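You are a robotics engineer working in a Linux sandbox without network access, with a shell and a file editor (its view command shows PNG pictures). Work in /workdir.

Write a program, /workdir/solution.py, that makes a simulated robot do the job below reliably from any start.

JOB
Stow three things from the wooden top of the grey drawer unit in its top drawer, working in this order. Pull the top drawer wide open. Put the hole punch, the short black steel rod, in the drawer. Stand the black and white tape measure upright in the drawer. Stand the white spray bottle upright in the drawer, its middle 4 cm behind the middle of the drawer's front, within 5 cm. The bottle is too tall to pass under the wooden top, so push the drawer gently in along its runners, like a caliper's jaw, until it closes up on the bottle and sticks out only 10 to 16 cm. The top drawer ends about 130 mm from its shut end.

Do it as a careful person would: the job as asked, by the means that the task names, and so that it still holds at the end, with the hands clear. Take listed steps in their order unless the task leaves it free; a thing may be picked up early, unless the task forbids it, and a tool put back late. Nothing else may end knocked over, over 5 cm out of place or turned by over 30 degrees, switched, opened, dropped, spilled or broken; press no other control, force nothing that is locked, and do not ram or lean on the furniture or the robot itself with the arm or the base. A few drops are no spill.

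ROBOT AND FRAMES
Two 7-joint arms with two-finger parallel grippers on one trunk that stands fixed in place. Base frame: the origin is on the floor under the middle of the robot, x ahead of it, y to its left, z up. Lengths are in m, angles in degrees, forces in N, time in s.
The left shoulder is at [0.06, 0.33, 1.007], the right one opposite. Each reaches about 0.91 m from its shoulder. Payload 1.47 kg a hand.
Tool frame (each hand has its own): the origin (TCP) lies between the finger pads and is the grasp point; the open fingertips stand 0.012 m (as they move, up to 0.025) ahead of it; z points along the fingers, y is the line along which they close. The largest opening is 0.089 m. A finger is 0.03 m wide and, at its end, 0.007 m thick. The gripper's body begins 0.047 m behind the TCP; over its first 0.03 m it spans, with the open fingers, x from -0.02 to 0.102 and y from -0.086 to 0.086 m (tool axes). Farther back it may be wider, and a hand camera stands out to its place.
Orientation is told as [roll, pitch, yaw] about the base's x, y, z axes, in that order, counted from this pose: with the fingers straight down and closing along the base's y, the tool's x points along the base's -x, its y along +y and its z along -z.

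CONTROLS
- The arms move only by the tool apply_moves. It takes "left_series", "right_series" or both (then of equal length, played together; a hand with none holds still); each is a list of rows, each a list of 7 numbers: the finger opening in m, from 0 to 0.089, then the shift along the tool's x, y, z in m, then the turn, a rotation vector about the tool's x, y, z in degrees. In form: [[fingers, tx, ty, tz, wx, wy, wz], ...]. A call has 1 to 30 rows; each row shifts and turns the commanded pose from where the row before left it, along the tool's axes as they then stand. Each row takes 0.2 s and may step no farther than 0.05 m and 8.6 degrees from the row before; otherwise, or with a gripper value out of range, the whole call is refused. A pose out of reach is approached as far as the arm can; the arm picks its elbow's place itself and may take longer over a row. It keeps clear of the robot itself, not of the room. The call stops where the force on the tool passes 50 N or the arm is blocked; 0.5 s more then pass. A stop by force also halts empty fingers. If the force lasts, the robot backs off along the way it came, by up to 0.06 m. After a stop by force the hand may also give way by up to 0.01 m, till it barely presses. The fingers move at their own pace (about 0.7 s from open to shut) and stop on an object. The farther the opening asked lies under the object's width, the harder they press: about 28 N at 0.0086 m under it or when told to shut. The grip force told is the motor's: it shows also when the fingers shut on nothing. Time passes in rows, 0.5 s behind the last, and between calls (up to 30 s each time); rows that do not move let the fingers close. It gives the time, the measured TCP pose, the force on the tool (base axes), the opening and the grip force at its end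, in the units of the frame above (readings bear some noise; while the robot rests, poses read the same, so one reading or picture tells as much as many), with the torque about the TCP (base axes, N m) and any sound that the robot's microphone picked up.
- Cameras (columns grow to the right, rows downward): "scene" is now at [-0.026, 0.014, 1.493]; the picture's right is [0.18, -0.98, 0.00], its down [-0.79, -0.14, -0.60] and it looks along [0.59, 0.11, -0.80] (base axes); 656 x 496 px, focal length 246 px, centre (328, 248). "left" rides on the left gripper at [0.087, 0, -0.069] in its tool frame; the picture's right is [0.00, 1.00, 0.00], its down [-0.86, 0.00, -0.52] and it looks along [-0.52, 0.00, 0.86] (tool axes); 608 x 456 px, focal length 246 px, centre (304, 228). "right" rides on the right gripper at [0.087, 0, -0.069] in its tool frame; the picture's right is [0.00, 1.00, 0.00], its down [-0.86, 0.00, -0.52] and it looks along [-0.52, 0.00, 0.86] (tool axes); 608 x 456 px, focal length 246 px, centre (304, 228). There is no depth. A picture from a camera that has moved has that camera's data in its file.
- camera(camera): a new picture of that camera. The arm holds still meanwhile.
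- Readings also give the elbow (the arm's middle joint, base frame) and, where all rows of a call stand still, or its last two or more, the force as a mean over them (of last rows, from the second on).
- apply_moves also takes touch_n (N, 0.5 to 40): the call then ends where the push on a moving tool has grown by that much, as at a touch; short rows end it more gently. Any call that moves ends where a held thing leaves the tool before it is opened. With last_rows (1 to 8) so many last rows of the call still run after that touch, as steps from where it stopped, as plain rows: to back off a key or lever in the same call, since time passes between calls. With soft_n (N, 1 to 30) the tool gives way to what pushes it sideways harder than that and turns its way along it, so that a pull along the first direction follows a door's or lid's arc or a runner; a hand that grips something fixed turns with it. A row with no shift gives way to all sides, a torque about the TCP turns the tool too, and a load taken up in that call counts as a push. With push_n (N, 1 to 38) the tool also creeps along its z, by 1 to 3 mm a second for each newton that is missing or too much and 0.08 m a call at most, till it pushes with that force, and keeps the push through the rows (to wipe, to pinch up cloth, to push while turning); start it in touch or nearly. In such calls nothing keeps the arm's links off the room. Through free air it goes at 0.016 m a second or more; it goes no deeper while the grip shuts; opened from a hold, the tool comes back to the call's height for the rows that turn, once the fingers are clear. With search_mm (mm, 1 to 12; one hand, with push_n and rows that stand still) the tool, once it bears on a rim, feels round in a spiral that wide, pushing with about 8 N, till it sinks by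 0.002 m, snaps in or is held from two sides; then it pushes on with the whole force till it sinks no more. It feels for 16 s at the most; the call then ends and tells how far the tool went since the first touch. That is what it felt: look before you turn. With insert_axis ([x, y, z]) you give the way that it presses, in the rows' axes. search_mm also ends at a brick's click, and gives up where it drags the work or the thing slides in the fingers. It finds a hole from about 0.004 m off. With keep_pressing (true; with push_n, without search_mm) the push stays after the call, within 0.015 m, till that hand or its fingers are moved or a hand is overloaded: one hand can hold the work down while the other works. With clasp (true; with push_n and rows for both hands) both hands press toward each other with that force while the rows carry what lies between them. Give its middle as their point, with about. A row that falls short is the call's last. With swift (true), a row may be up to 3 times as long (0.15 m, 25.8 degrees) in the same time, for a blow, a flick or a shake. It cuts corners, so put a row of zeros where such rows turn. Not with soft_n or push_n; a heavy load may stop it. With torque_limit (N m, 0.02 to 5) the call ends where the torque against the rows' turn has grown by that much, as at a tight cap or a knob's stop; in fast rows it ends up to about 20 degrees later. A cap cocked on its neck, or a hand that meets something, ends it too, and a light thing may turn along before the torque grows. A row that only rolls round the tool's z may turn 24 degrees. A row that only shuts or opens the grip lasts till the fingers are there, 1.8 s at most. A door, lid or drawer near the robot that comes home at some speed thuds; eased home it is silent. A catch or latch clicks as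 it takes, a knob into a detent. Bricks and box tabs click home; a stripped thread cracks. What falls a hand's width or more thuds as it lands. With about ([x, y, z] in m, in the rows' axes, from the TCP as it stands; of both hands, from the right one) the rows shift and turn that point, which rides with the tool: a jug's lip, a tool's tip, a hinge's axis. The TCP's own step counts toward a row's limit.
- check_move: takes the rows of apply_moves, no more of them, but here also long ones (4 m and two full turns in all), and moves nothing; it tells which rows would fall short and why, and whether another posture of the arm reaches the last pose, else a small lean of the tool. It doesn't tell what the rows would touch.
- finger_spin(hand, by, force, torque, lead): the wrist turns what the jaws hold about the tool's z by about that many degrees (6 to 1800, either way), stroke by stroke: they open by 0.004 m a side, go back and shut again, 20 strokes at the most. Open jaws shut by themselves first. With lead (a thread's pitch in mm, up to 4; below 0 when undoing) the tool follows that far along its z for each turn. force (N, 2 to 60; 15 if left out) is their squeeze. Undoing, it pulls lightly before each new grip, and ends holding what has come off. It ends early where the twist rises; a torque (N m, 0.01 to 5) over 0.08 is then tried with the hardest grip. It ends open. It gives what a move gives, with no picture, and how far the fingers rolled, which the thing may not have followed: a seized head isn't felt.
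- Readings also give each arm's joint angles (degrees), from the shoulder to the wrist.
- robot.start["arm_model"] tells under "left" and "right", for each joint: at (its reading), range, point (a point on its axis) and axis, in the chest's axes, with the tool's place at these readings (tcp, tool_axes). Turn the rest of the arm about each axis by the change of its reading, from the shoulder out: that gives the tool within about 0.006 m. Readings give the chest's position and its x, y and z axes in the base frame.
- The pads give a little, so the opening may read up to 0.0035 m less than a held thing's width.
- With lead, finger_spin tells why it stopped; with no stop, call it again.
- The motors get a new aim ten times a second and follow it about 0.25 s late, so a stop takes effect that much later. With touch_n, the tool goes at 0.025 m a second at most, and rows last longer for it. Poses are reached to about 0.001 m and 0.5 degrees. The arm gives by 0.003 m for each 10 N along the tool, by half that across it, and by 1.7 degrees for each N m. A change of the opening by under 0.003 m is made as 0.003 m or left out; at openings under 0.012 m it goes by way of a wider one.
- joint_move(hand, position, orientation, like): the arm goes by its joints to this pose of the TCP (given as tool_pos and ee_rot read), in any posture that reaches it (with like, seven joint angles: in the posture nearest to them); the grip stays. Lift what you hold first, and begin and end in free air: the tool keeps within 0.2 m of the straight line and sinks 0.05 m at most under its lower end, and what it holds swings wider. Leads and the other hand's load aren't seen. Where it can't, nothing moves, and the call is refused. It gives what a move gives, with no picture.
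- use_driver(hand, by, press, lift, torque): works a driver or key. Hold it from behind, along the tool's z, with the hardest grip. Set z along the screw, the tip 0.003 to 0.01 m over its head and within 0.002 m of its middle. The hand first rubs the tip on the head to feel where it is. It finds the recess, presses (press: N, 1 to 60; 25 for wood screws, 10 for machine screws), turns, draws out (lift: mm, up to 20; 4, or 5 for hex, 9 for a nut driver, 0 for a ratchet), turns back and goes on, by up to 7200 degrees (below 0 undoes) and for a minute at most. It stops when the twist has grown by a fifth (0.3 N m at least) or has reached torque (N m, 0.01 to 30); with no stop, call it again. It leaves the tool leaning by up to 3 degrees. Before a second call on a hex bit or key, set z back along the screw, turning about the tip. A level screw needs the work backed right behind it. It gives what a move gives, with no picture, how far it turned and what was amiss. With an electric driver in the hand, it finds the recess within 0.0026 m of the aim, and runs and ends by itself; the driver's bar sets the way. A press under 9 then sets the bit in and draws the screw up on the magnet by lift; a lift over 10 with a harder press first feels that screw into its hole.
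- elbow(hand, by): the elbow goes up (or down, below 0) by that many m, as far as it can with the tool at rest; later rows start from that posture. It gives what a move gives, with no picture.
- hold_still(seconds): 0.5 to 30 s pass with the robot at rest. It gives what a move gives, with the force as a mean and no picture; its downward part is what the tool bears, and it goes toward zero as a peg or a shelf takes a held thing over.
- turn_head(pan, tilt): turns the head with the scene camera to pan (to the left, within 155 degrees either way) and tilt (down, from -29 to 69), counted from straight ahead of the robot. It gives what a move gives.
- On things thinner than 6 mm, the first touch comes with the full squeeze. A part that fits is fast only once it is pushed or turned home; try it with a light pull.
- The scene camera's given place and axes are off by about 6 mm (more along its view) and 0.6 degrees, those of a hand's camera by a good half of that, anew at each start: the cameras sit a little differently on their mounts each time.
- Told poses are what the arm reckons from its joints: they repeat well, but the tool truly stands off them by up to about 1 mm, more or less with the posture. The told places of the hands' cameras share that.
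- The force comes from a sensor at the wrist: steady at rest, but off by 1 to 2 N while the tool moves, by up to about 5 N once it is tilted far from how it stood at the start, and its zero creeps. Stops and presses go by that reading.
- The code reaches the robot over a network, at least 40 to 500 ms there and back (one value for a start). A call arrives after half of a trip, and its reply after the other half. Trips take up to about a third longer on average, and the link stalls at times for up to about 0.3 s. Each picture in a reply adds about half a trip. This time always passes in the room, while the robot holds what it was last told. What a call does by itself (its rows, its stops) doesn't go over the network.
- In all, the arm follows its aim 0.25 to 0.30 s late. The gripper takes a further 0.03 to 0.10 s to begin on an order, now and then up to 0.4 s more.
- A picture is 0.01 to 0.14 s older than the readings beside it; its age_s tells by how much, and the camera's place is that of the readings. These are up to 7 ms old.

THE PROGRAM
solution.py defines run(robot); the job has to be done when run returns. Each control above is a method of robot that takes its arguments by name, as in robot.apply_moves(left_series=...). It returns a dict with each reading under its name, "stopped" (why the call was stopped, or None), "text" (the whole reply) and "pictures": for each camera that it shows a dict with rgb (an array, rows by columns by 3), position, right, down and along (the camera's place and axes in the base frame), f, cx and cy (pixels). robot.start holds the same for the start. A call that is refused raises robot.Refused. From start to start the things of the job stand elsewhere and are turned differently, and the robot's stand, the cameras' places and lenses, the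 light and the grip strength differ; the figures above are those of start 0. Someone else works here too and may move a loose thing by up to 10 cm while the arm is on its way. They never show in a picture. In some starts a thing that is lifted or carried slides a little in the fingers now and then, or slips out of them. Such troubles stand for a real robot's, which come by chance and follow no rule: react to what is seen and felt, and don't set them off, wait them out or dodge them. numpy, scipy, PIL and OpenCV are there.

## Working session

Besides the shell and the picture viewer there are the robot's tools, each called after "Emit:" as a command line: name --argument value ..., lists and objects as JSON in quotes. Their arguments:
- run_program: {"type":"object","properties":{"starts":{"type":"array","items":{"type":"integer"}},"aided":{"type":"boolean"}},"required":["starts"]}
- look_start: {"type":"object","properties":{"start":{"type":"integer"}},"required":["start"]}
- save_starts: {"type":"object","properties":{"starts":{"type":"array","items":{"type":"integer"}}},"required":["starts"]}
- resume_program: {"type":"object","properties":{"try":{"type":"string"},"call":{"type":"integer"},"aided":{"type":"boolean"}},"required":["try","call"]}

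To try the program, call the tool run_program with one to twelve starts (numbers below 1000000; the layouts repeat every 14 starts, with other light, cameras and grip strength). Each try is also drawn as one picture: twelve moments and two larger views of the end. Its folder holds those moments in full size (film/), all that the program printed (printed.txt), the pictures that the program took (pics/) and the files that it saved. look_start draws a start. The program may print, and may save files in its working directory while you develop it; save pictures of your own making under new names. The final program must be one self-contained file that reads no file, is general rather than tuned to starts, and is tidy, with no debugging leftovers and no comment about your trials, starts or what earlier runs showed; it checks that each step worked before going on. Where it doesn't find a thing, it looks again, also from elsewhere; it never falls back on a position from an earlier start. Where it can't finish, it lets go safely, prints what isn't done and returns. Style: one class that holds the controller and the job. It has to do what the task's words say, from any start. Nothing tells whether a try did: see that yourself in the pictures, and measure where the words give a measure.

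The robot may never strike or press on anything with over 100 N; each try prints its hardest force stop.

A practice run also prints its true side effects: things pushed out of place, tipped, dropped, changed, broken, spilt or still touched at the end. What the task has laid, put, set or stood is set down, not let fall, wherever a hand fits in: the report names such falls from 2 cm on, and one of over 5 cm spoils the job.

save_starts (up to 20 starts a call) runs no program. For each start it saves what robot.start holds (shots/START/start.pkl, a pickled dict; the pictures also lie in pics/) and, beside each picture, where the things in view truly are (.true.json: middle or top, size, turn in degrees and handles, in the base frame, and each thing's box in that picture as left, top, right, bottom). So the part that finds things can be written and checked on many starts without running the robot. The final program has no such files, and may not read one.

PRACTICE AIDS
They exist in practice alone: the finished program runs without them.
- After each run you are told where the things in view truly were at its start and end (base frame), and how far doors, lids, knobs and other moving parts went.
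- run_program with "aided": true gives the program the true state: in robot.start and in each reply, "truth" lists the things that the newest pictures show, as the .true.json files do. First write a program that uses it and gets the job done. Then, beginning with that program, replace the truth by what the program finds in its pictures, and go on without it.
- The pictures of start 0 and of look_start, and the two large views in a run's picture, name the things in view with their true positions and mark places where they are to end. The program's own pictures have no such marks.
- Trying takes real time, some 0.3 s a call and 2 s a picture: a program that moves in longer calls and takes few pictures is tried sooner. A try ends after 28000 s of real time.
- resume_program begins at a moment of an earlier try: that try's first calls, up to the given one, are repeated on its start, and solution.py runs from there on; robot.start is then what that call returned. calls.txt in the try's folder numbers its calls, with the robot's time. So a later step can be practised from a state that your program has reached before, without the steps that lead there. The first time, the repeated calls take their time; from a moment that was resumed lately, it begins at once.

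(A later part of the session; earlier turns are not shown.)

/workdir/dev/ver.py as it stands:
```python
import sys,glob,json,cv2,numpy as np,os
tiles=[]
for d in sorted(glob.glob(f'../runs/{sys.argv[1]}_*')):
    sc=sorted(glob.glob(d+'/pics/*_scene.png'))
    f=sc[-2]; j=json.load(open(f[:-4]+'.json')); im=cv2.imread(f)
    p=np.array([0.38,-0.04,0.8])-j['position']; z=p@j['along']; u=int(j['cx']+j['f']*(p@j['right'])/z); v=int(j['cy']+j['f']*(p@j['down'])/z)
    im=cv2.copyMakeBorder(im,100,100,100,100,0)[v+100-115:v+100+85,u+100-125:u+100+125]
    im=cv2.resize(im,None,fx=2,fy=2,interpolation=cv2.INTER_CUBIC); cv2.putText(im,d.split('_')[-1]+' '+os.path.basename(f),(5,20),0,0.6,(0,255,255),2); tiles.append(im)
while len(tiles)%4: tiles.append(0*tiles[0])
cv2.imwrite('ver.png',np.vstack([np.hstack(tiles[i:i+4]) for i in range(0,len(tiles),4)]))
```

View /workdir/runs/050_start419/film.png

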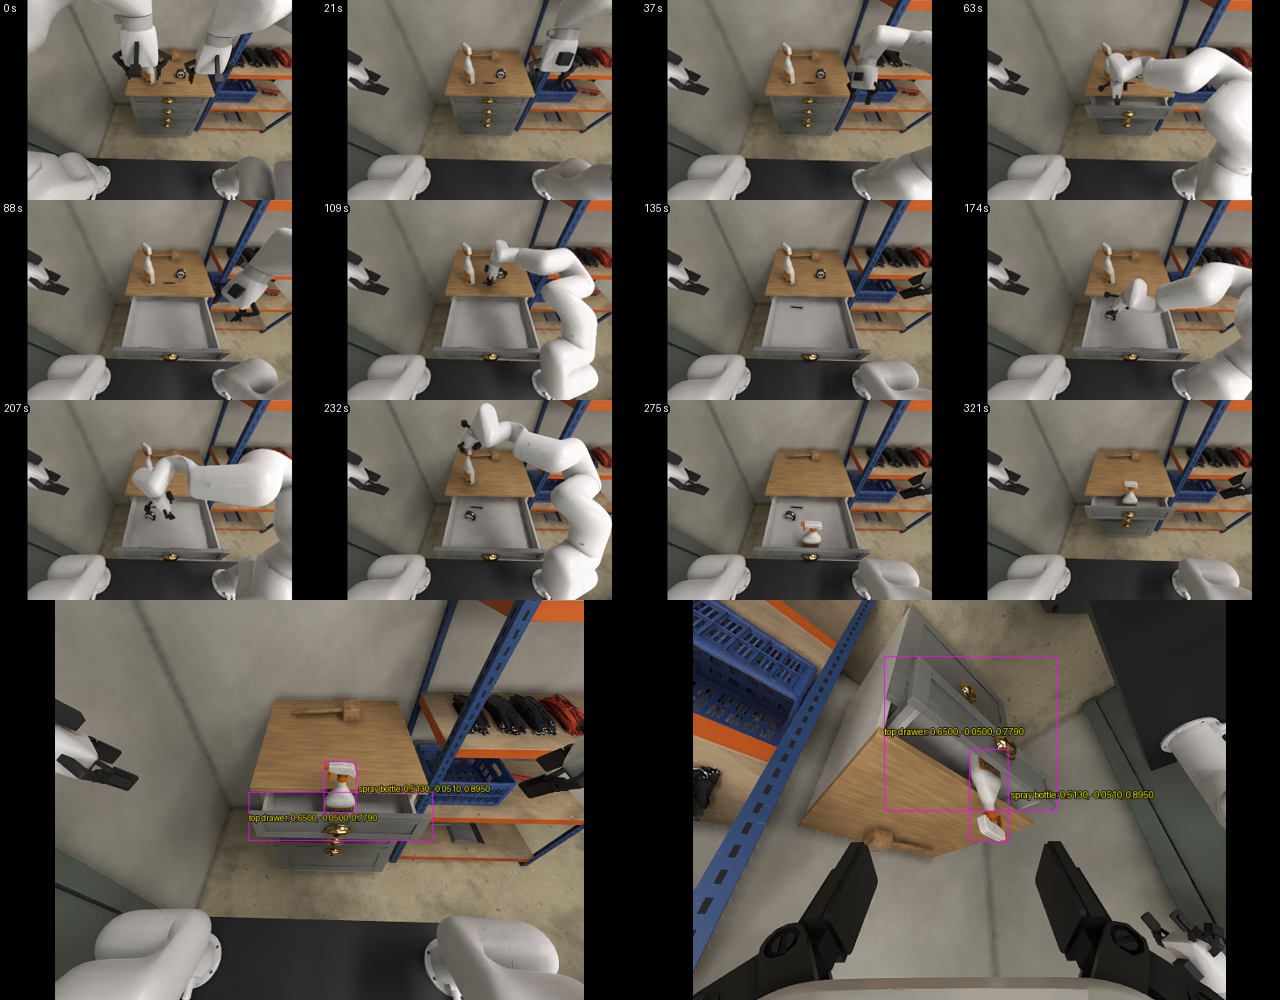

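View /workdir/runs/050_start426/film.png

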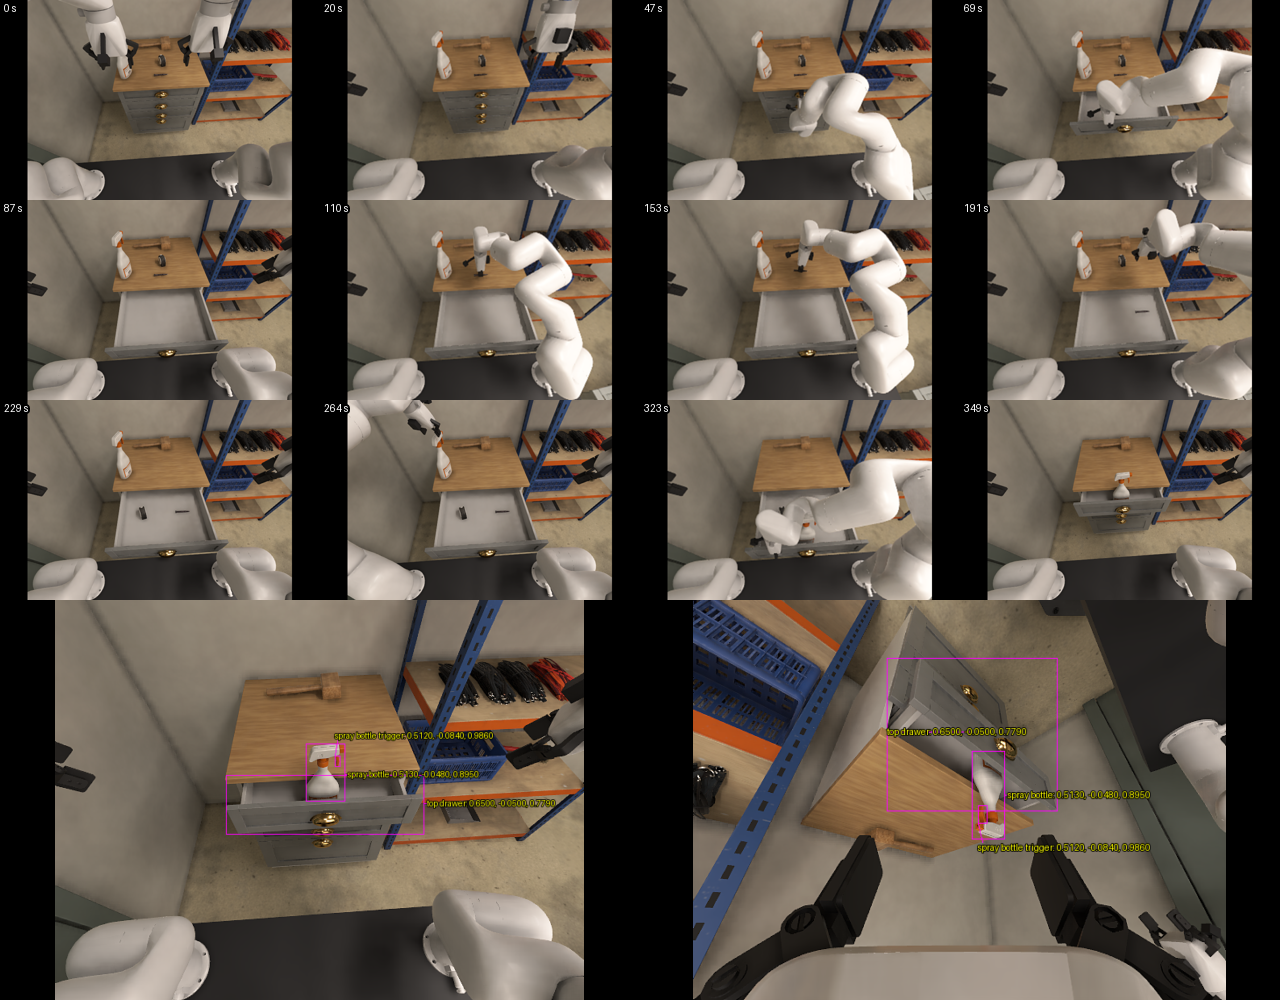

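Emit:
run_program --starts '[430,431,432,433,434,435,436,437,438,439,440,441]'

```text
start 430: the program ran to its end; ended at 1133 s after 493 calls; force stops 0; side effects: spray tipped; spray on the floor; spray was dropped, not set down; picture: runs/051_start430/film.png
truly, at the start (base frame, m): top drawer middle [0.775, -0.05, 0.779], slid to 0.0 (shut 0.0, open 0.475); hole punch middle [0.648, -0.053, 0.901], turned 180.0 degrees; tape measure middle [0.754, -0.073, 0.928], turned -89.0 degrees; spray bottle middle [0.709, 0.07, 1.03], turned -108.0 degrees; spray bottle trigger middle [0.72, 0.105, 1.12], turned to -0.0 degrees (shut 0.0, open 20.0)
truly, at the end (base frame, m): top drawer middle [0.381, -0.05, 0.779], slid to 0.3939 (shut 0.0, open 0.475); hole punch middle [0.432, 0.073, 0.766], turned 177.0 degrees; top drawer inside top [0.447, -0.05, 0.76], turned -90.0 degrees; tape measure middle [0.348, 0.077, 0.794], turned -60.0 degrees; spray bottle middle [0.447, 0.607, 0.027], turned -38.0 degrees
truly, parts that move: top drawer slides from 0 (shut) to 475 (open) mm: 0 at the start, 0 to 394.2 on the way, 393.9 at the end; spray bottle trigger turns from 0 (shut) to 20 (open) degrees: -0 at the start, -0 to -0 on the way, -0 at the end; second drawer slides from 0 (shut) to 475 (open) mm: 0 at the start, 0 to 0 on the way, 0 at the end; third drawer slides from 0 (shut) to 475 (open) mm: 0 at the start, 0 to 0 on the way, 0 at the end
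Trouble: the spray bottle is nowhere to be seen.
Trouble: the spray bottle is nowhere to be seen.
Trouble: the spray bottle is nowhere to be seen.
Trouble: the spray bottle is nowhere to be seen.
Trouble: the spray bottle is nowhere to be seen.
Trouble: the spray bottle is nowhere to be seen.
Trouble: the spray bottle is nowhere to be seen.
Trouble: the spray bottle is nowhere to be seen.
Trouble: the spray bottle is nowhere to be seen.
Not done: stow the spray bottle; push the drawer up to the bottle.

start 431: the program ran to its end; ended at 552 s after 331 calls; force stops 0; side effects: none; picture: runs/051_start431/film.png
truly, at the start (base frame, m): top drawer middle [0.725, -0.05, 0.779], slid to 0.0 (shut 0.0, open 0.475); hole punch middle [0.598, -0.053, 0.901], turned 180.0 degrees; tape measure middle [0.803, 0.131, 0.928], turned 70.0 degrees; spray bottle middle [0.601, 0.061, 1.03], turned 12.0 degrees; spray bottle trigger middle [0.565, 0.054, 1.12], turned to -0.0 degrees (shut 0.0, open 20.0)
truly, at the end (base frame, m): top drawer middle [0.602, -0.05, 0.779], slid to 0.1231 (shut 0.0, open 0.475); spray bottle middle [0.463, -0.059, 0.895], turned 90.0 degrees; spray bottle trigger middle [0.462, -0.095, 0.986], turned to -0.0 degrees (shut 0.0, open 20.0)
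truly, parts that move: top drawer slides from 0 (shut) to 475 (open) mm: 0 at the start, 0 to 345.6 on the way, 123.1 at the end; spray bottle trigger turns from 0 (shut) to 20 (open) degrees: -0 at the start, -0 to -0 on the way, -0 at the end; second drawer slides from 0 (shut) to 475 (open) mm: 0 at the start, 0 to 0 on the way, 0 at the end; third drawer slides from 0 (shut) to 475 (open) mm: 0 at the start, 0 to 0 on the way, 0 at the end
Trouble: there is no clear way for the tape measure.
Trouble: the right hand did not arrive: stopped in row 9 (right hand): the held thing left the tool.
Trouble: the right hand did not arrive: stopped in row 9 (right hand): the held thing left the tool.
Trouble: the left hand did not arrive: stopped in row 7 (left hand): the held thing left the tool.
The job is done.

start 432: the program ran to its end; ended at 374 s after 182 calls; force stops 0; side effects: none; picture: runs/051_start432/film.png
truly, at the start (base frame, m): top drawer middle [0.725, -0.05, 0.779], slid to 0.0 (shut 0.0, open 0.475); hole punch middle [0.598, -0.053, 0.901], turned 180.0 degrees; tape measure middle [0.518, -0.085, 0.928], turned 6.0 degrees; spray bottle middle [0.61, 0.097, 1.03], turned 89.0 degrees; spray bottle trigger middle [0.609, 0.061, 1.12], turned to -0.0 degrees (shut 0.0, open 20.0)
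truly, at the end (base frame, m): top drawer middle [0.598, -0.05, 0.779], slid to 0.1266 (shut 0.0, open 0.475); tape measure middle [0.599, -0.176, 0.794], turned 0.0 degrees; spray bottle middle [0.463, -0.051, 0.895], turned 90.0 degrees; spray bottle trigger middle [0.462, -0.088, 0.986], turned to -0.0 degrees (shut 0.0, open 20.0)
truly, parts that move: top drawer slides from 0 (shut) to 475 (open) mm: 0 at the start, 0 to 344.9 on the way, 126.6 at the end; spray bottle trigger turns from 0 (shut) to 20 (open) degrees: -0 at the start, -0 to -0 on the way, -0 at the end; second drawer slides from 0 (shut) to 475 (open) mm: 0 at the start, 0 to 0 on the way, 0 at the end; third drawer slides from 0 (shut) to 475 (open) mm: 0 at the start, 0 to 0 on the way, 0 at the end
The job is done.

start 433: the program ran to its end; ended at 304 s after 177 calls; force stops 0; side effects: none; picture: runs/051_start433/film.png
truly, at the start (base frame, m): top drawer middle [0.775, -0.05, 0.779], slid to 0.0 (shut 0.0, open 0.475); hole punch middle [0.648, -0.053, 0.901], turned 180.0 degrees; tape measure middle [0.727, -0.139, 0.928], turned -97.0 degrees; spray bottle middle [0.681, 0.1, 1.03], turned -146.0 degrees; spray bottle trigger middle [0.711, 0.121, 1.12], turned to -0.0 degrees (shut 0.0, open 20.0)
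truly, at the end (base frame, m): top drawer middle [0.65, -0.05, 0.779], slid to 0.1254 (shut 0.0, open 0.475); spray bottle middle [0.513, -0.05, 0.895], turned 91.0 degrees; spray bottle trigger middle [0.512, -0.087, 0.986], turned to -0.0 degrees (shut 0.0, open 20.0)
truly, parts that move: top drawer slides from 0 (shut) to 475 (open) mm: 0 at the start, 0 to 395.1 on the way, 125.4 at the end; spray bottle trigger turns from 0 (shut) to 20 (open) degrees: -0 at the start, -0 to -0 on the way, -0 at the end; second drawer slides from 0 (shut) to 475 (open) mm: 0 at the start, 0 to 0 on the way, 0 at the end; third drawer slides from 0 (shut) to 475 (open) mm: 0 at the start, 0 to 0 on the way, 0 at the end
The job is done.

start 434: the program ran to its end; ended at 320 s after 173 calls; force stops 0; side effects: none; picture: runs/051_start434/film.png
truly, at the start (base frame, m): top drawer middle [0.775, -0.05, 0.779], slid to 0.0 (shut 0.0, open 0.475); hole punch middle [0.648, -0.053, 0.901], turned 180.0 degrees; tape measure middle [0.794, -0.032, 0.928], turned 16.0 degrees; spray bottle middle [0.674, 0.178, 1.03], turned 98.0 degrees; spray bottle trigger middle [0.68, 0.142, 1.12], turned to -0.0 degrees (shut 0.0, open 20.0)
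truly, at the end (base frame, m): top drawer middle [0.649, -0.05, 0.779], slid to 0.1262 (shut 0.0, open 0.475); spray bottle middle [0.513, -0.049, 0.895], turned 91.0 degrees; spray bottle trigger middle [0.512, -0.086, 0.986], turned to -0.0 degrees (shut 0.0, open 20.0)
truly, parts that move: top drawer slides from 0 (shut) to 475 (open) mm: 0 at the start, 0 to 395.3 on the way, 126.2 at the end; spray bottle trigger turns from 0 (shut) to 20 (open) degrees: -0 at the start, -0 to -0 on the way, -0 at the end; second drawer slides from 0 (shut) to 475 (open) mm: 0 at the start, 0 to 0 on the way, 0 at the end; third drawer slides from 0 (shut) to 475 (open) mm: 0 at the start, 0 to 0 on the way, 0 at the end
The job is done.

start 435: the program ran to its end; ended at 359 s after 216 calls; force stops 0; side effects: none; picture: runs/051_start435/film.png
truly, at the start (base frame, m): top drawer middle [0.725, -0.05, 0.779], slid to 0.0 (shut 0.0, open 0.475); hole punch middle [0.598, -0.053, 0.901], turned 180.0 degrees; tape measure middle [0.806, -0.082, 0.928], turned -74.0 degrees; spray bottle middle [0.656, 0.121, 1.03], turned -46.0 degrees; spray bottle trigger middle [0.631, 0.147, 1.12], turned to -0.0 degrees (shut 0.0, open 20.0)
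truly, at the end (base frame, m): top drawer middle [0.602, -0.05, 0.779], slid to 0.1236 (shut 0.0, open 0.475); spray bottle middle [0.463, -0.051, 0.895], turned -90.0 degrees
truly, parts that move: top drawer slides from 0 (shut) to 475 (open) mm: 0 at the start, 0 to 345.7 on the way, 123.6 at the end; spray bottle trigger turns from 0 (shut) to 20 (open) degrees: -0 at the start, -0 to -0 on the way, -0 at the end; second drawer slides from 0 (shut) to 475 (open) mm: 0 at the start, 0 to 0 on the way, 0 at the end; third drawer slides from 0 (shut) to 475 (open) mm: 0 at the start, 0 to 0 on the way, 0 at the end
Trouble: the right hand did not arrive: stopped in row 8 (right hand): the held thing left the tool.
Trouble: the hole punch is not where it was seen before.
The job is done.

start 436: the program ran to its end; ended at 446 s after 275 calls; force stops 0; side effects: none; picture: runs/051_start436/film.png
truly, at the start (base frame, m): top drawer middle [0.775, 0.0, 0.779], slid to 0.0 (shut 0.0, open 0.475); hole punch middle [0.648, -0.003, 0.901], turned 180.0 degrees; tape measure middle [0.792, -0.072, 0.928], turned 158.0 degrees; spray bottle middle [0.716, 0.136, 1.03], turned -93.0 degrees; spray bottle trigger middle [0.718, 0.173, 1.12], turned to -0.0 degrees (shut 0.0, open 20.0)
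truly, at the end (base frame, m): top drawer middle [0.651, 0.0, 0.779], slid to 0.1236 (shut 0.0, open 0.475); spray bottle middle [0.513, 0.0, 0.895], turned 90.0 degrees
truly, parts that move: top drawer slides from 0 (shut) to 475 (open) mm: 0 at the start, 0 to 393.9 on the way, 123.6 at the end; spray bottle trigger turns from 0 (shut) to 20 (open) degrees: -0 at the start, -0 to -0 on the way, -0 at the end; second drawer slides from 0 (shut) to 475 (open) mm: 0 at the start, 0 to 0 on the way, 0 at the end; third drawer slides from 0 (shut) to 475 (open) mm: 0 at the start, 0 to 0 on the way, 0 at the end
Trouble: the right hand did not arrive: stopped in row 6 (right hand): the held thing left the tool.
Trouble: the hole punch slipped from the jaws.
The job is done.

start 437: the program ran to its end; ended at 279 s after 168 calls; force stops 0; side effects: none; picture: runs/051_start437/film.png
truly, at the start (base frame, m): top drawer middle [0.725, -0.05, 0.779], slid to 0.0 (shut 0.0, open 0.475); hole punch middle [0.598, -0.053, 0.901], turned 180.0 degrees; tape measure middle [0.819, -0.09, 0.928], turned 170.0 degrees; spray bottle middle [0.638, 0.154, 1.03], turned -84.0 degrees; spray bottle trigger middle [0.634, 0.191, 1.12], turned to -0.0 degrees (shut 0.0, open 20.0)
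truly, at the end (base frame, m): top drawer middle [0.601, -0.05, 0.779], slid to 0.1239 (shut 0.0, open 0.475); spray bottle middle [0.463, -0.047, 0.895], turned -90.0 degrees
truly, parts that move: top drawer slides from 0 (shut) to 475 (open) mm: 0 at the start, 0 to 346.2 on the way, 123.9 at the end; spray bottle trigger turns from 0 (shut) to 20 (open) degrees: -0 at the start, -0 to -0 on the way, -0 at the end; second drawer slides from 0 (shut) to 475 (open) mm: 0 at the start, 0 to 0 on the way, 0 at the end; third drawer slides from 0 (shut) to 475 (open) mm: 0 at the start, 0 to 0 on the way, 0 at the end
The job is done.

start 438: the program ran to its end; ended at 363 s after 176 calls; force stops 0; side effects: none; picture: runs/051_start438/film.png
truly, at the start (base frame, m): top drawer middle [0.775, 0.0, 0.779], slid to 0.0 (shut 0.0, open 0.475); hole punch middle [0.648, -0.003, 0.901], turned 180.0 degrees; tape measure middle [0.838, 0.003, 0.928], turned -134.0 degrees; spray bottle middle [0.66, 0.21, 1.03], turned 38.0 degrees; spray bottle trigger middle [0.631, 0.187, 1.12], turned to -0.0 degrees (shut 0.0, open 20.0)
truly, at the end (base frame, m): top drawer middle [0.652, 0.0, 0.779], slid to 0.1228 (shut 0.0, open 0.475); spray bottle middle [0.513, 0.007, 0.895], turned -90.0 degrees
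truly, parts that move: top drawer slides from 0 (shut) to 475 (open) mm: 0 at the start, 0 to 395.1 on the way, 122.8 at the end; spray bottle trigger turns from 0 (shut) to 20 (open) degrees: -0 at the start, -0 to -0 on the way, -0 at the end; second drawer slides from 0 (shut) to 475 (open) mm: 0 at the start, 0 to 0 on the way, 0 at the end; third drawer slides from 0 (shut) to 475 (open) mm: 0 at the start, 0 to 0 on the way, 0 at the end
The job is done.

start 439: the program ran to its end; ended at 309 s after 171 calls; force stops 0; side effects: none; picture: runs/051_start439/film.png
truly, at the start (base frame, m): top drawer middle [0.725, -0.05, 0.779], slid to 0.0 (shut 0.0, open 0.475); hole punch middle [0.598, -0.053, 0.901], turned 180.0 degrees; tape measure middle [0.739, -0.131, 0.928], turned 1.0 degrees; spray bottle middle [0.634, 0.177, 1.03], turned 66.0 degrees; spray bottle trigger middle [0.619, 0.144, 1.12], turned to -0.0 degrees (shut 0.0, open 20.0)
truly, at the end (base frame, m): top drawer middle [0.6, -0.05, 0.779], slid to 0.1252 (shut 0.0, open 0.475); spray bottle middle [0.463, -0.048, 0.895], turned -90.0 degrees
truly, parts that move: top drawer slides from 0 (shut) to 475 (open) mm: 0 at the start, 0 to 345.3 on the way, 125.2 at the end; spray bottle trigger turns from 0 (shut) to 20 (open) degrees: -0 at the start, -0 to -0 on the way, -0 at the end; second drawer slides from 0 (shut) to 475 (open) mm: 0 at the start, 0 to 0 on the way, 0 at the end; third drawer slides from 0 (shut) to 475 (open) mm: 0 at the start, 0 to 0 on the way, 0 at the end
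The job is done.

start 440: the program ran to its end; ended at 486 s after 244 calls; force stops 0; side effects: none; picture: runs/051_start440/film.png
truly, at the start (base frame, m): top drawer middle [0.775, -0.05, 0.779], slid to 0.0 (shut 0.0, open 0.475); hole punch middle [0.648, -0.053, 0.901], turned 180.0 degrees; tape measure middle [0.77, -0.068, 0.928], turned 19.0 degrees; spray bottle middle [0.677, 0.182, 1.03], turned 158.0 degrees; spray bottle trigger middle [0.711, 0.168, 1.12], turned to -0.0 degrees (shut 0.0, open 20.0)
truly, at the end (base frame, m): top drawer middle [0.647, -0.05, 0.779], slid to 0.128 (shut 0.0, open 0.475); spray bottle middle [0.513, -0.056, 0.895], turned 90.0 degrees; spray bottle trigger middle [0.512, -0.093, 0.986], turned to -0.0 degrees (shut 0.0, open 20.0)
truly, parts that move: top drawer slides from 0 (shut) to 475 (open) mm: 0 at the start, 0 to 395.9 on the way, 128 at the end; spray bottle trigger turns from 0 (shut) to 20 (open) degrees: -0 at the start, -0 to -0 on the way, -0 at the end; second drawer slides from 0 (shut) to 475 (open) mm: 0 at the start, 0 to 0 on the way, 0 at the end; third drawer slides from 0 (shut) to 475 (open) mm: 0 at the start, 0 to 0 on the way, 0 at the end
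Trouble: the right hand did not arrive: stopped in row 7 (right hand): the held thing left the tool.
Trouble: the hole punch is not where it was seen before.
Trouble: the right hand did not arrive: stopped in row 15 (right hand): the held thing left the tool.
The job is done.

start 441: the program ran to its end; ended at 356 s after 168 calls; force stops 0; side effects: none; picture: runs/051_start441/film.png
truly, at the start (base frame, m): top drawer middle [0.775, -0.05, 0.779], slid to 0.0 (shut 0.0, open 0.475); hole punch middle [0.648, -0.053, 0.901], turned 180.0 degrees; tape measure middle [0.728, 0.034, 0.928], turned -18.0 degrees; spray bottle middle [0.698, 0.209, 1.03], turned 126.0 degrees; spray bottle trigger middle [0.72, 0.179, 1.12], turned to -0.0 degrees (shut 0.0, open 20.0)
truly, at the end (base frame, m): top drawer middle [0.651, -0.05, 0.779], slid to 0.1241 (shut 0.0, open 0.475); spray bottle middle [0.513, -0.049, 0.895], turned 90.0 degrees; spray bottle trigger middle [0.512, -0.086, 0.986], turned to -0.0 degrees (shut 0.0, open 20.0)
truly, parts that move: top drawer slides from 0 (shut) to 475 (open) mm: 0 at the start, 0 to 395.6 on the way, 124.1 at the end; spray bottle trigger turns from 0 (shut) to 20 (open) degrees: -0 at the start, -0 to -0 on the way, -0 at the end; second drawer slides from 0 (shut) to 475 (open) mm: 0 at the start, 0 to 0 on the way, 0 at the end; third drawer slides from 0 (shut) to 475 (open) mm: 0 at the start, 0 to 0 on the way, 0 at the end
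The job is done.
```

```bash
cd /workdir/dev; python ver.py 051; cat ../runs/051_start430/printed.txt; sed -n 125,260p ../runs/051_start430/calls.txt | awk '{printf "%s %s %s | ", $1,$2,$4} END{print ""}'; ls ../runs/051_start430/pics | grep png | sed -n 20,75p | tr '\n' ' '
```

```text
Trouble: the spray bottle is nowhere to be seen.
Trouble: the spray bottle is nowhere to be seen.
Trouble: the spray bottle is nowhere to be seen.
Trouble: the spray bottle is nowhere to be seen.
Trouble: the spray bottle is nowhere to be seen.
Trouble: the spray bottle is nowhere to be seen.
Trouble: the spray bottle is nowhere to be seen.
Trouble: the spray bottle is nowhere to be seen.
Trouble: the spray bottle is nowhere to be seen.
Not done: stow the spray bottle; push the drawer up to the bottle.
125 243.1 check_move | 126 246.4 apply_moves | 127 249.6 apply_moves | 128 253.0 apply_moves | 129 256.3 apply_moves | 130 256.6 camera | 131 257.2 camera | 132 257.8 camera | 133 259.6 apply_moves | 134 260.0 camera | 135 260.6 camera | 136 261.1 camera | 137 262.6 apply_moves | 138 265.7 apply_moves | 139 266.1 camera | 140 266.6 camera | 141 267.1 camera | 142 269.2 apply_moves | 143 271.6 apply_moves | 144 271.9 camera | 145 272.6 camera | 146 273.2 camera | 147 274.1 check_move | 148 274.4 check_move | 149 274.9 check_move | 150 275.2 check_move | 151 275.7 check_move | 152 276.0 check_move | 153 276.5 check_move | 154 276.9 check_move | 155 277.4 check_move | 156 281.8 apply_moves | 157 283.9 apply_moves | 158 285.4 apply_moves | 159 286.9 apply_moves | 160 292.1 apply_moves | 161 292.6 check_move | 162 295.8 apply_moves | 163 299.2 apply_moves | 164 303.3 apply_moves | 165 305.9 apply_moves | 166 306.2 camera | 167 306.8 camera | 168 307.3 camera | 169 310.6 check_move | 170 313.8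 apply_moves | 171 317.1 apply_moves | 172 320.3 apply_moves | 173 323.7 apply_moves | 174 324.0 camera | 175 326.6 check_move | 176 330.0 apply_moves | 177 330.3 camera | 178 333.4 check_move | 179 337.4 apply_moves | 180 340.7 apply_moves | 181 343.9 apply_moves | 182 346.6 apply_moves | 183 347.1 check_move | 184 350.4 apply_moves | 185 353.6 apply_moves | 186 356.9 apply_moves | 187 360.1 apply_moves | 188 362.1 apply_moves | 189 362.5 camera | 190 366.5 check_move | 191 369.1 apply_moves | 192 369.5 camera | 193 374.5 check_move | 194 377.8 apply_moves | 195 381.0 apply_moves | 196 384.3 apply_moves | 197 386.9 apply_moves | 198 387.3 camera | 199 387.8 camera | 200 388.3 camera | 201 392.0 check_move | 202 395.3 apply_moves | 203 398.6 apply_moves | 204 401.9 apply_moves | 205 405.1 apply_moves | 206 407.2 apply_moves | 207 407.6 camera | 208 410.2 check_move | 209 412.9 apply_moves | 210 413.2 camera | 211 416.2 check_move | 212 419.4 apply_moves | 213 422.8 apply_moves | 214 426.1 apply_moves | 215 428.7 apply_moves | 216 429.1 check_move | 217 432.4 apply_moves | 218 435.6 apply_moves | 219 438.9 apply_moves | 220 442.1 apply_moves | 221 442.5 camera | 222 445.7 check_move | 223 448.4 apply_moves | 224 448.7 camera | 225 452.6 check_move | 226 455.8 apply_moves | 227 459.5 apply_moves | 228 462.8 apply_moves | 229 465.4 apply_moves | 230 465.8 camera | 231 466.3 camera | 232 466.8 camera | 233 470.5 check_move | 234 473.8 apply_moves | 235 477.0 apply_moves | 236 480.3 apply_moves | 237 483.5 apply_moves | 238 485.6 apply_moves | 239 486.0 camera | 240 488.6 check_move | 241 491.4 apply_moves | 242 491.7 camera | 243 494.6 check_move | 244 497.8 apply_moves | 245 501.2 apply_moves | 246 504.4 apply_moves | 247 507.0 apply_moves | 248 507.5 check_move | 249 510.8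 apply_moves | 250 514.1 apply_moves | 251 517.3 apply_moves | 252 520.6 apply_moves | 253 522.6 apply_moves | 254 523.0 camera | 255 526.1 check_move | 256 528.9 apply_moves | 257 529.3 camera | 258 533.8 check_move | 259 537.1 apply_moves | 260 540.3 apply_moves | 
094_right.png 095_scene.png 102_right.png 104_right.png 108_right.png 126_left.png 127_right.png 128_scene.png 135_left.png 158_left.png 159_right.png 160_scene.png 162_left.png 163_right.png 164_scene.png 167_left.png 168_right.png 169_scene.png 172_left.png 173_right.png 174_scene.png 195_left.png 196_right.png 197_scene.png 204_left.png 207_left.png 221_right.png 224_right.png 231_left.png 232_right.png 233_scene.png 240_left.png 244_left.png 256_right.png 259_right.png 266_left.png 267_right.png 268_scene.png 275_left.png 278_left.png 292_right.png 295_right.png 302_left.png 303_right.png 305_scene.png 311_left.png 314_left.png 327_right.png 331_right.png 337_left.png 338_right.png 339_scene.png 346_left.png 349_left.png 363_right.png 366_right.png 
```

View /workdir/runs/051_start430/film.png

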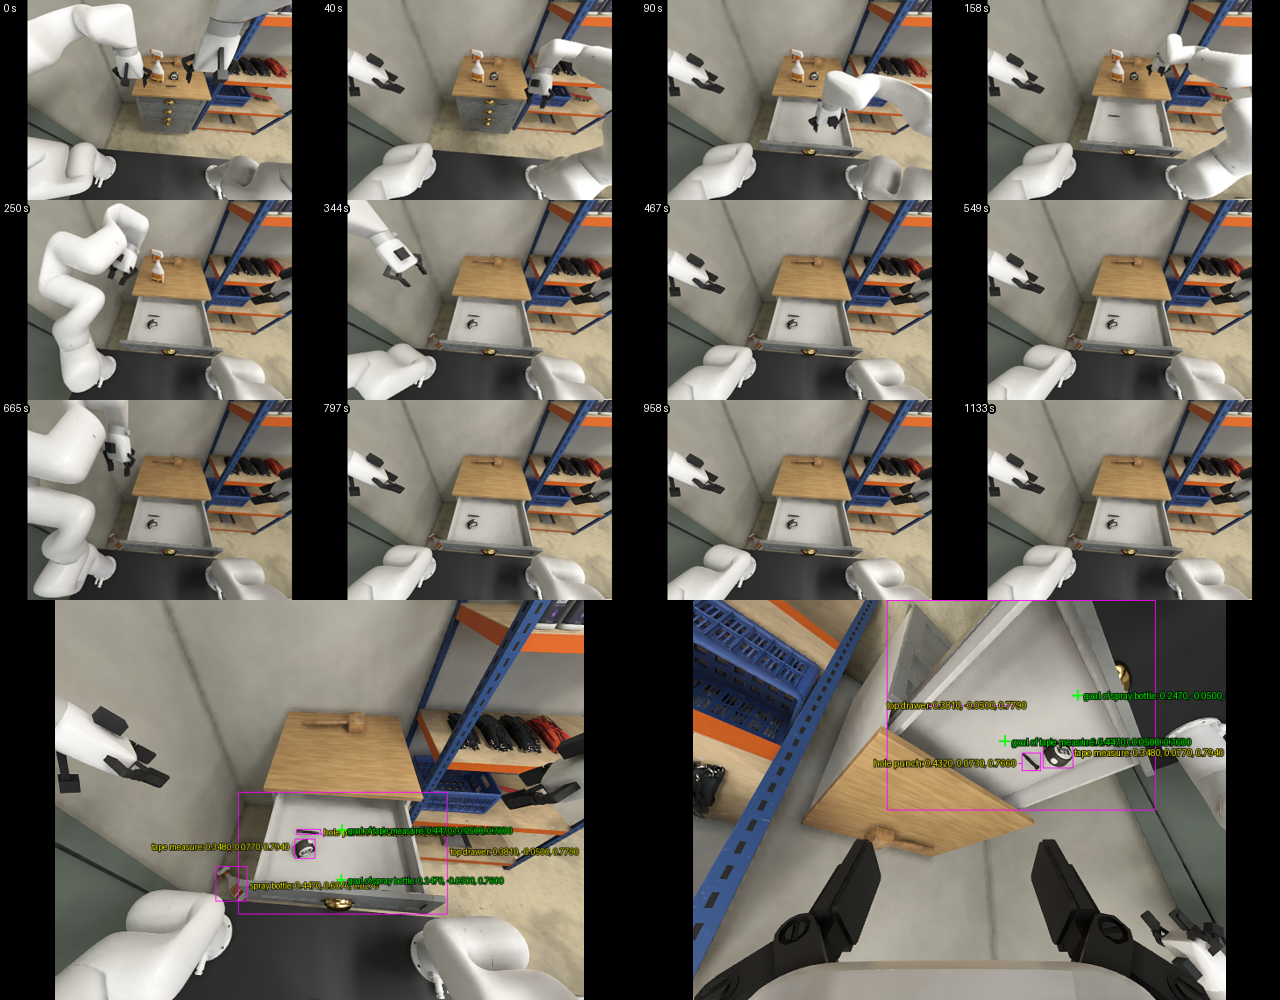

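View /workdir/dev/ver.png

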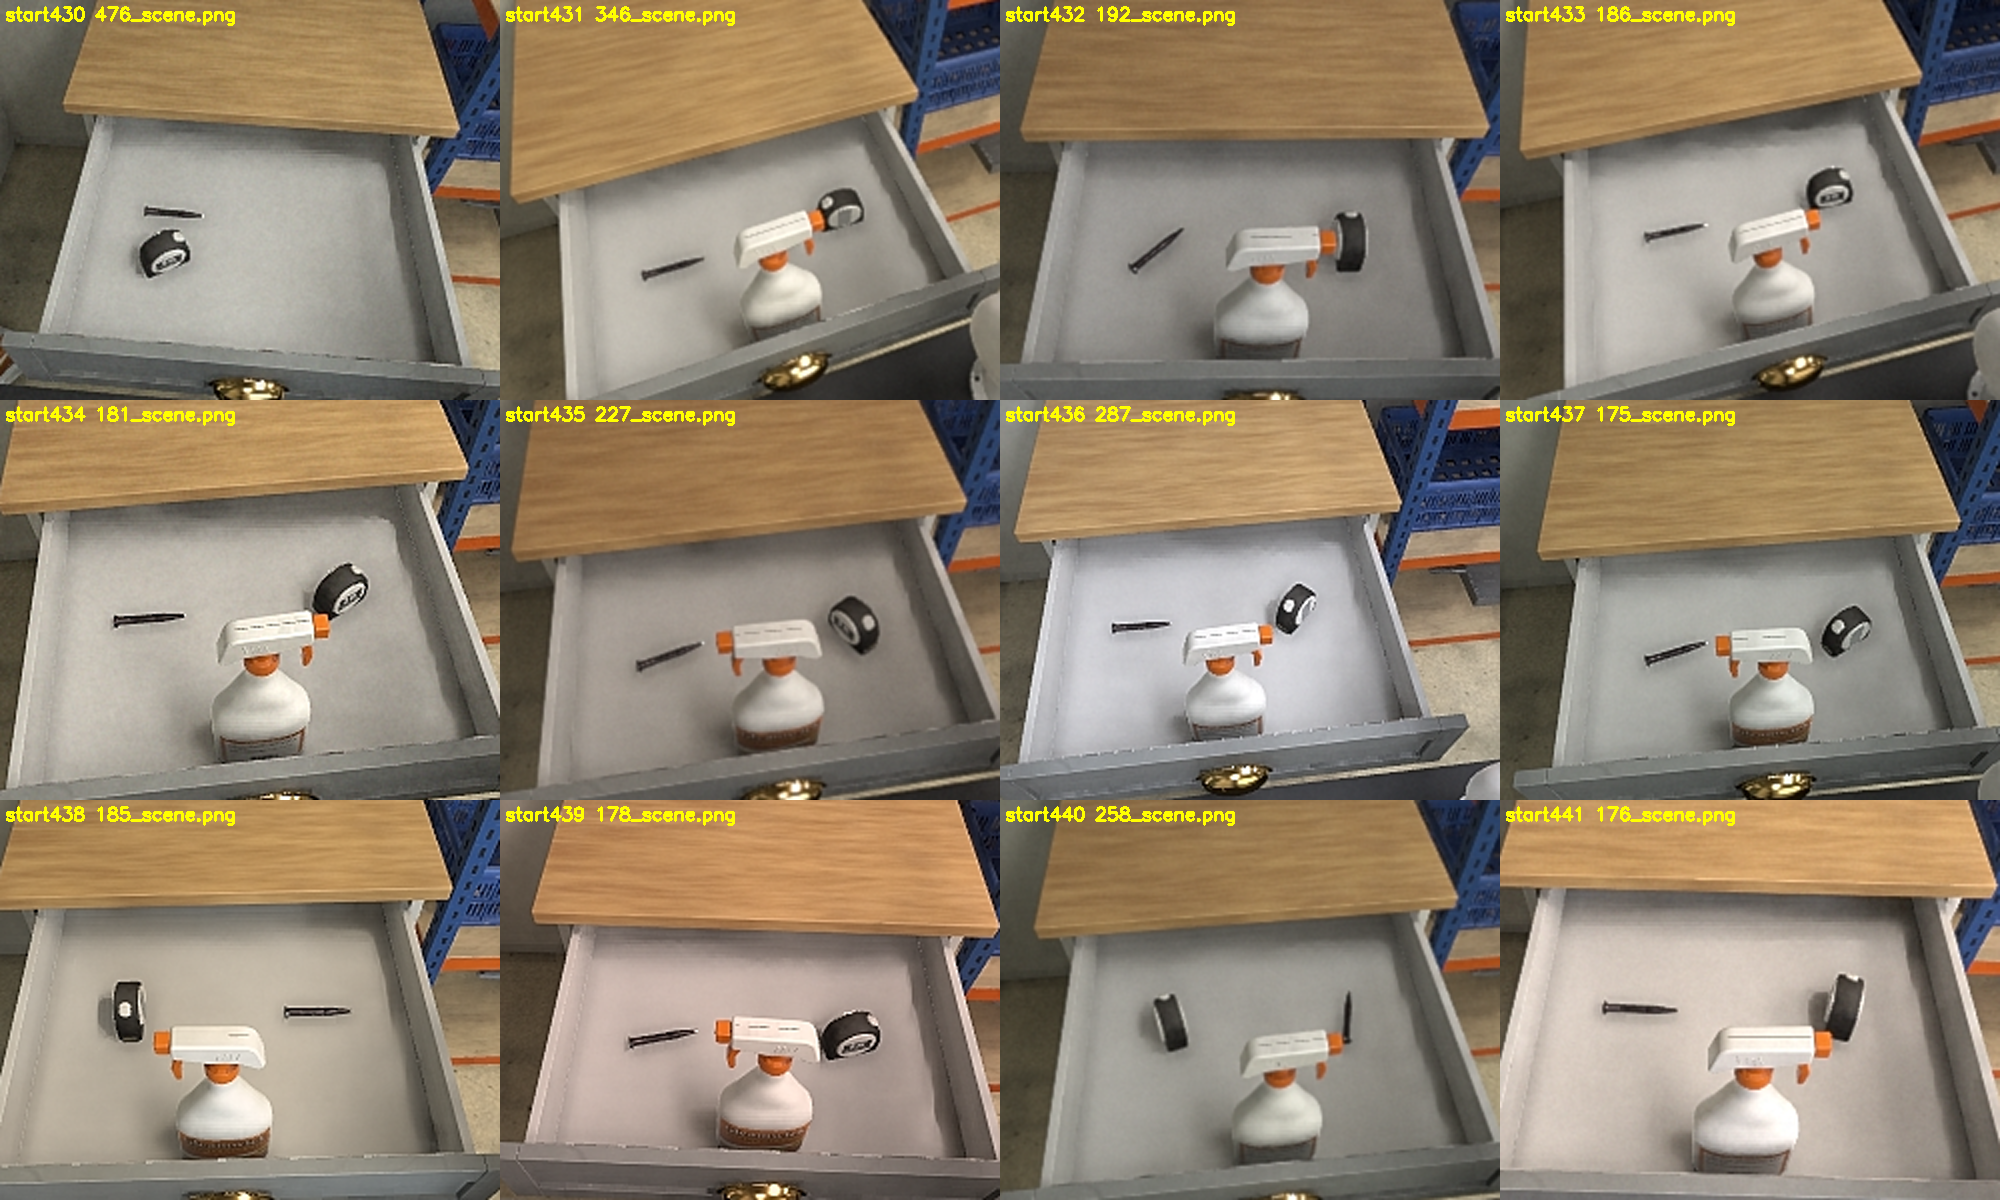

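```bash
cd /workdir/dev; python - <<'E'
import cv2,numpy as np
d='../runs/051_start430/pics/'
fs=['160_scene','164_scene','169_scene','174_scene','167_left','172_left','173_right','197_scene']
t=[]
for f in fs:
    im=cv2.resize(cv2.imread(d+f+'.png'),(500,376)); cv2.putText(im,f,(5,20),0,0.6,(0,255,255),2); t.append(im)
cv2.imwrite('m430.png',np.vstack([np.hstack(t[:4]),np.hstack(t[4:])]))
E
cat aid.py | head -80; cat sm.sh; cat ../runs/051_start430/pics/174_scene.json
```

```text
import time,pickle,builtins,traceback
LOG=[]; OUT=open('log.txt','w')
def note(*a): builtins.print(*a,file=OUT,flush=True)
def print(*a): note(*a); builtins.print(*a)
class Logged(Stower):
    seen={}
    def truth(self): return {t['name']:t for t in self.state.get('truth',[])}
    def true_pose(self,t):
        n=t['name']; c=t['centre']
        if n==PUNCH: P=shift(c[0],c[1],c[2]-0.006)@turn('z',t['yaw']-90)
        elif n==TAPE: P=shift(c[0],c[1],c[2]-0.0335)@turn('z',t['yaw'])
        else: P=shift(c[0],c[1],c[2]-0.135)@turn('z',t['yaw'])@shift(0.0035)
        return inv(self.unit)@P
    tag='?'
    def call(self,control,**a):
        r=super().call(control,**a)
        if control=='apply_moves':
            h='left' if 'left_series' in a else 'right'; T=self.tool(h); tw=self.posture(h,T)
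            note('  %5.1f %s n%d'%(r['t'],h[0],len(a[h+'_series'])),{k:v for k,v in a.items() if 'series' not in k} or '',np.round(T[:3,3],4).tolist(),'F',r[h+'_force'],'M',r[h+'_wrist_torque'],'w',r[h+'_gripper_width'],'q',[int(q) for q in r[h+'_joint angles']],'st %.1f'%tw[3],(r['stopped'] or '').replace('the force on the tool changed by as much as was asked','TOUCH').split(';')[0][:100],*[l for l in r['text'].split('\n') if l.startswith('heard')])
        if control=='elbow': note('  ELBOW',a['hand'],r['t'],r[a['hand']+'_joint angles'],r[a['hand']+'_elbow'],r['stopped'])
        if control=='joint_move': note('  JM',a['hand'],r['t'],r[a['hand']+'_joint angles'],r['stopped'])
        if control=='camera':
            c=a['camera']
            LOG.append(dict(tag=self.tag,cam=c,n=len(LOG),pic={k:(cv2.imencode('.png',v)[1] if k=='rgb' else v) for k,v in r['pictures'][c].items()},truth=self.truth(),unit=self.unit.copy(),opening=self.opening,held=self.held,places=dict(self.places),state={k:v for k,v in self.state.items() if k not in('pictures','truth','text')}))
        for n,t in self.truth().items():
            if n in THINGS and self.opening>0.33 and abs(self.truth().get('top drawer',{'now':self.opening})['now']-self.opening)<0.004:
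                o=self.seen.get(n); now=(*t['centre'],t['yaw'],t['tilt'])
                if o and not(self.held and self.held[0]==n) and (norm(np.subtract(o[:3],now[:3]))>0.004 or abs((o[3]-now[3]+180)%360-180)>6 or abs(o[4]-now[4])>4): note('MOVED',r.get('t'),n,o,'->',now)
                self.seen[n]=now
        return r
    def reachable(self,hand,path):
        try: r=self.robot.check_move(**{f"{hand}_series": self.rows(hand, path, 1.0, 180)})
        except self.robot.Refused as e: note('   REFUSED',e); return False
        if 'fall short' in r['text']: note('   CHECK',len(path),r['text'][:150])
        return 'fall short' not in r['text']
    def plan_pick(self,name,spots):
        t=time.process_time(); p=super().plan_pick(name,spots)
        if not p: note('PLAN',name,None,'cpu %.1f'%(time.process_time()-t)); return p
        G=self.grasp_pose(name,p[1])
        note('PLAN',name,p[0],'z',np.round(G[:3,2],2).tolist(),'x',np.round(G[:3,0],2).tolist(),np.round(p[1]['pose'][:3,3],3).tolist(),p[1]['width'],'skew',p[1]['skew'],'cpu %.1f'%(time.process_time()-t))
        return p
    def err(self,n,P=None):
        P=self.places.get(n) if P is None else P; t=self.lasttruth.get(n)
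        if P is None: return n[:5]+' NONE'+(' (MISSED)' if t else '')
        if not t: return n[:5]+' notruth'
        if n==BOTTLE and t['tilt']>12: return 'spray lean %.0f tilt%s centre e%s'%(lean_of(P),t['tilt'],np.round(1000*((self.unit@P@shift(-0.0035,0,0.135))[:3,3]-t['centre'])).astype(int).tolist())
        if n==TAPE and t['tilt']>12: return 'tape seen tilt %.0f%s true tilt%s z%.3f centre e%s'%(np.degrees(np.arccos(np.clip(P[2,2],-1,1))),'L' if abs(P[2,1])>0.9 else '',t['tilt'],t['centre'][2],np.round(1000*((self.unit@P@shift(0,0,0.0335))[:3,3]-t['centre'])).astype(int).tolist())
        T=self.true_pose(t); d=(P[:3,3]-T[:3,3])*1000; y=np.degrees(np.arctan2(P[1,0],P[0,0])-np.arctan2(T[1,0],T[0,0])); m=360 if n==BOTTLE else 180; y=(y+m/2)%m-m/2
        return '%s@%s e%s %.0f° tilt%s up%.1f%s'%(n[:5],np.round(P[:3,3],3).tolist(),np.round(d).astype(int).tolist(),y,t['tilt'],P[2,2],' BAD' if norm(d)>15 or abs(y)>20 else '')
    def photo(self,c):
        v=super().photo(c); self.lasttruth.update(self.truth()); return v
    def refine(self,views,name,*a):
        r=super().refine(views,name,*a); self.last='sc %.1f ag %.2f mv %.0f'%(r[0],self.agreement(views,name,r[1]),1000*apart(r[1],a[0])[0]); self.lastpose=r[1]; return r
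    def search(self,views,name):
        r=super().search(views,name); self.scores.append('%s %.0f'%(name[:4],r[0])); return r
    def find_unit(self):
        self.tag='UNIT'; self.lasttruth={}; super().find_unit(); hd=self.lasttruth.get('top drawer',{'handles':[[0,0,0]]})['handles'][0]
        self.true_unit=shift(hd[0]-0.0044,hd[1],0.895); note('UNIT',np.round((self.unit-self.true_unit)[:3,3]*1000,1).tolist())
    def pull_handle(self,hand):
        super().pull_handle(hand); note('UNIT',np.round((self.unit-self.true_unit)[:3,3]*1000,1).tolist())
    def survey(self):
        self.tag='SURVEY'; self.lasttruth={}; self.scores=[]; t=time.process_time(); super().survey()
        note('SURVEY',len(LOG)-1,'open %.4f/%s'%(self.opening,self.lasttruth.get('top drawer',{}).get('now')),' | '.join(self.err(n) for n in THINGS),self.scores,'cpu %.1f'%(time.process_time()-t))
    def inspect(self,hand,name):
        self.tag='INSPECT'; self.lasttruth={}; b=self.places[name]
        try: super().inspect(hand,name)
        finally: note('INSPECT',len(LOG)-1,self.err(name,self.lastpose),self.last,'before',self.err(name,b).split(' e')[-1])
    def hanging(self,hand):
        self.tag='LOAD'; self.lasttruth={}; n,ih=self.held
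        P=super().hanging(hand); note('LOAD',len(LOG)-1,self.err(n,P),'seen tilt %.1f'%np.degrees(np.arccos(min(1,P[2,2]))),self.last,'nominal',self.err(n,self.tool(hand)@ih).split(' e')[-1]); return P
    def study_tape(self):
        b=self.err(TAPE); self.tag='STUDY'; self.lasttruth={}; t=time.process_time(); n=len(LOG); super().study_tape(); P=self.places.get(TAPE,np.eye(4))
        note('STUDY',len(LOG)-1 if len(LOG)>n else 'NOVIEW',self.err(TAPE),'y%.1f'%P[2,1],TAPE in self.studied,'far:',b,'cpu %.1f'%(time.process_time()-t)); self.tag='SURVEY'
    def plan_raising(self):
        p=super().plan_raising(); note('RAISE',p and (p[0],np.round(p[1]['pose'][:3,2],2).tolist(),p[3]),'lean',lean_of(self.places[BOTTLE])); return p
def run(robot):
    try: Logged(robot).work()
    except Exception: print(traceback.format_exc()[-900:])
#!/bin/bash
# summary of runs
for d in $(ls -d ../runs/$1_* | sort -V); do echo "== $d"; grep -E "Trouble|MOVED|BAD|RAISE|Not done|Traceback|Error|heard|None cpu" $d/log.txt | cut -c1-${2:-200} | head -${3:-14}; done
{"position": [-0.0211, 0.0058, 1.4977], "right": [0.0711, -0.9975, 0.0], "down": [-0.7635, -0.0544, -0.6436], "along": [0.6419, 0.0457, -0.7654], "f": 265.5, "cx": 328.0, "cy": 248.0, "age_s": 0.047}
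```

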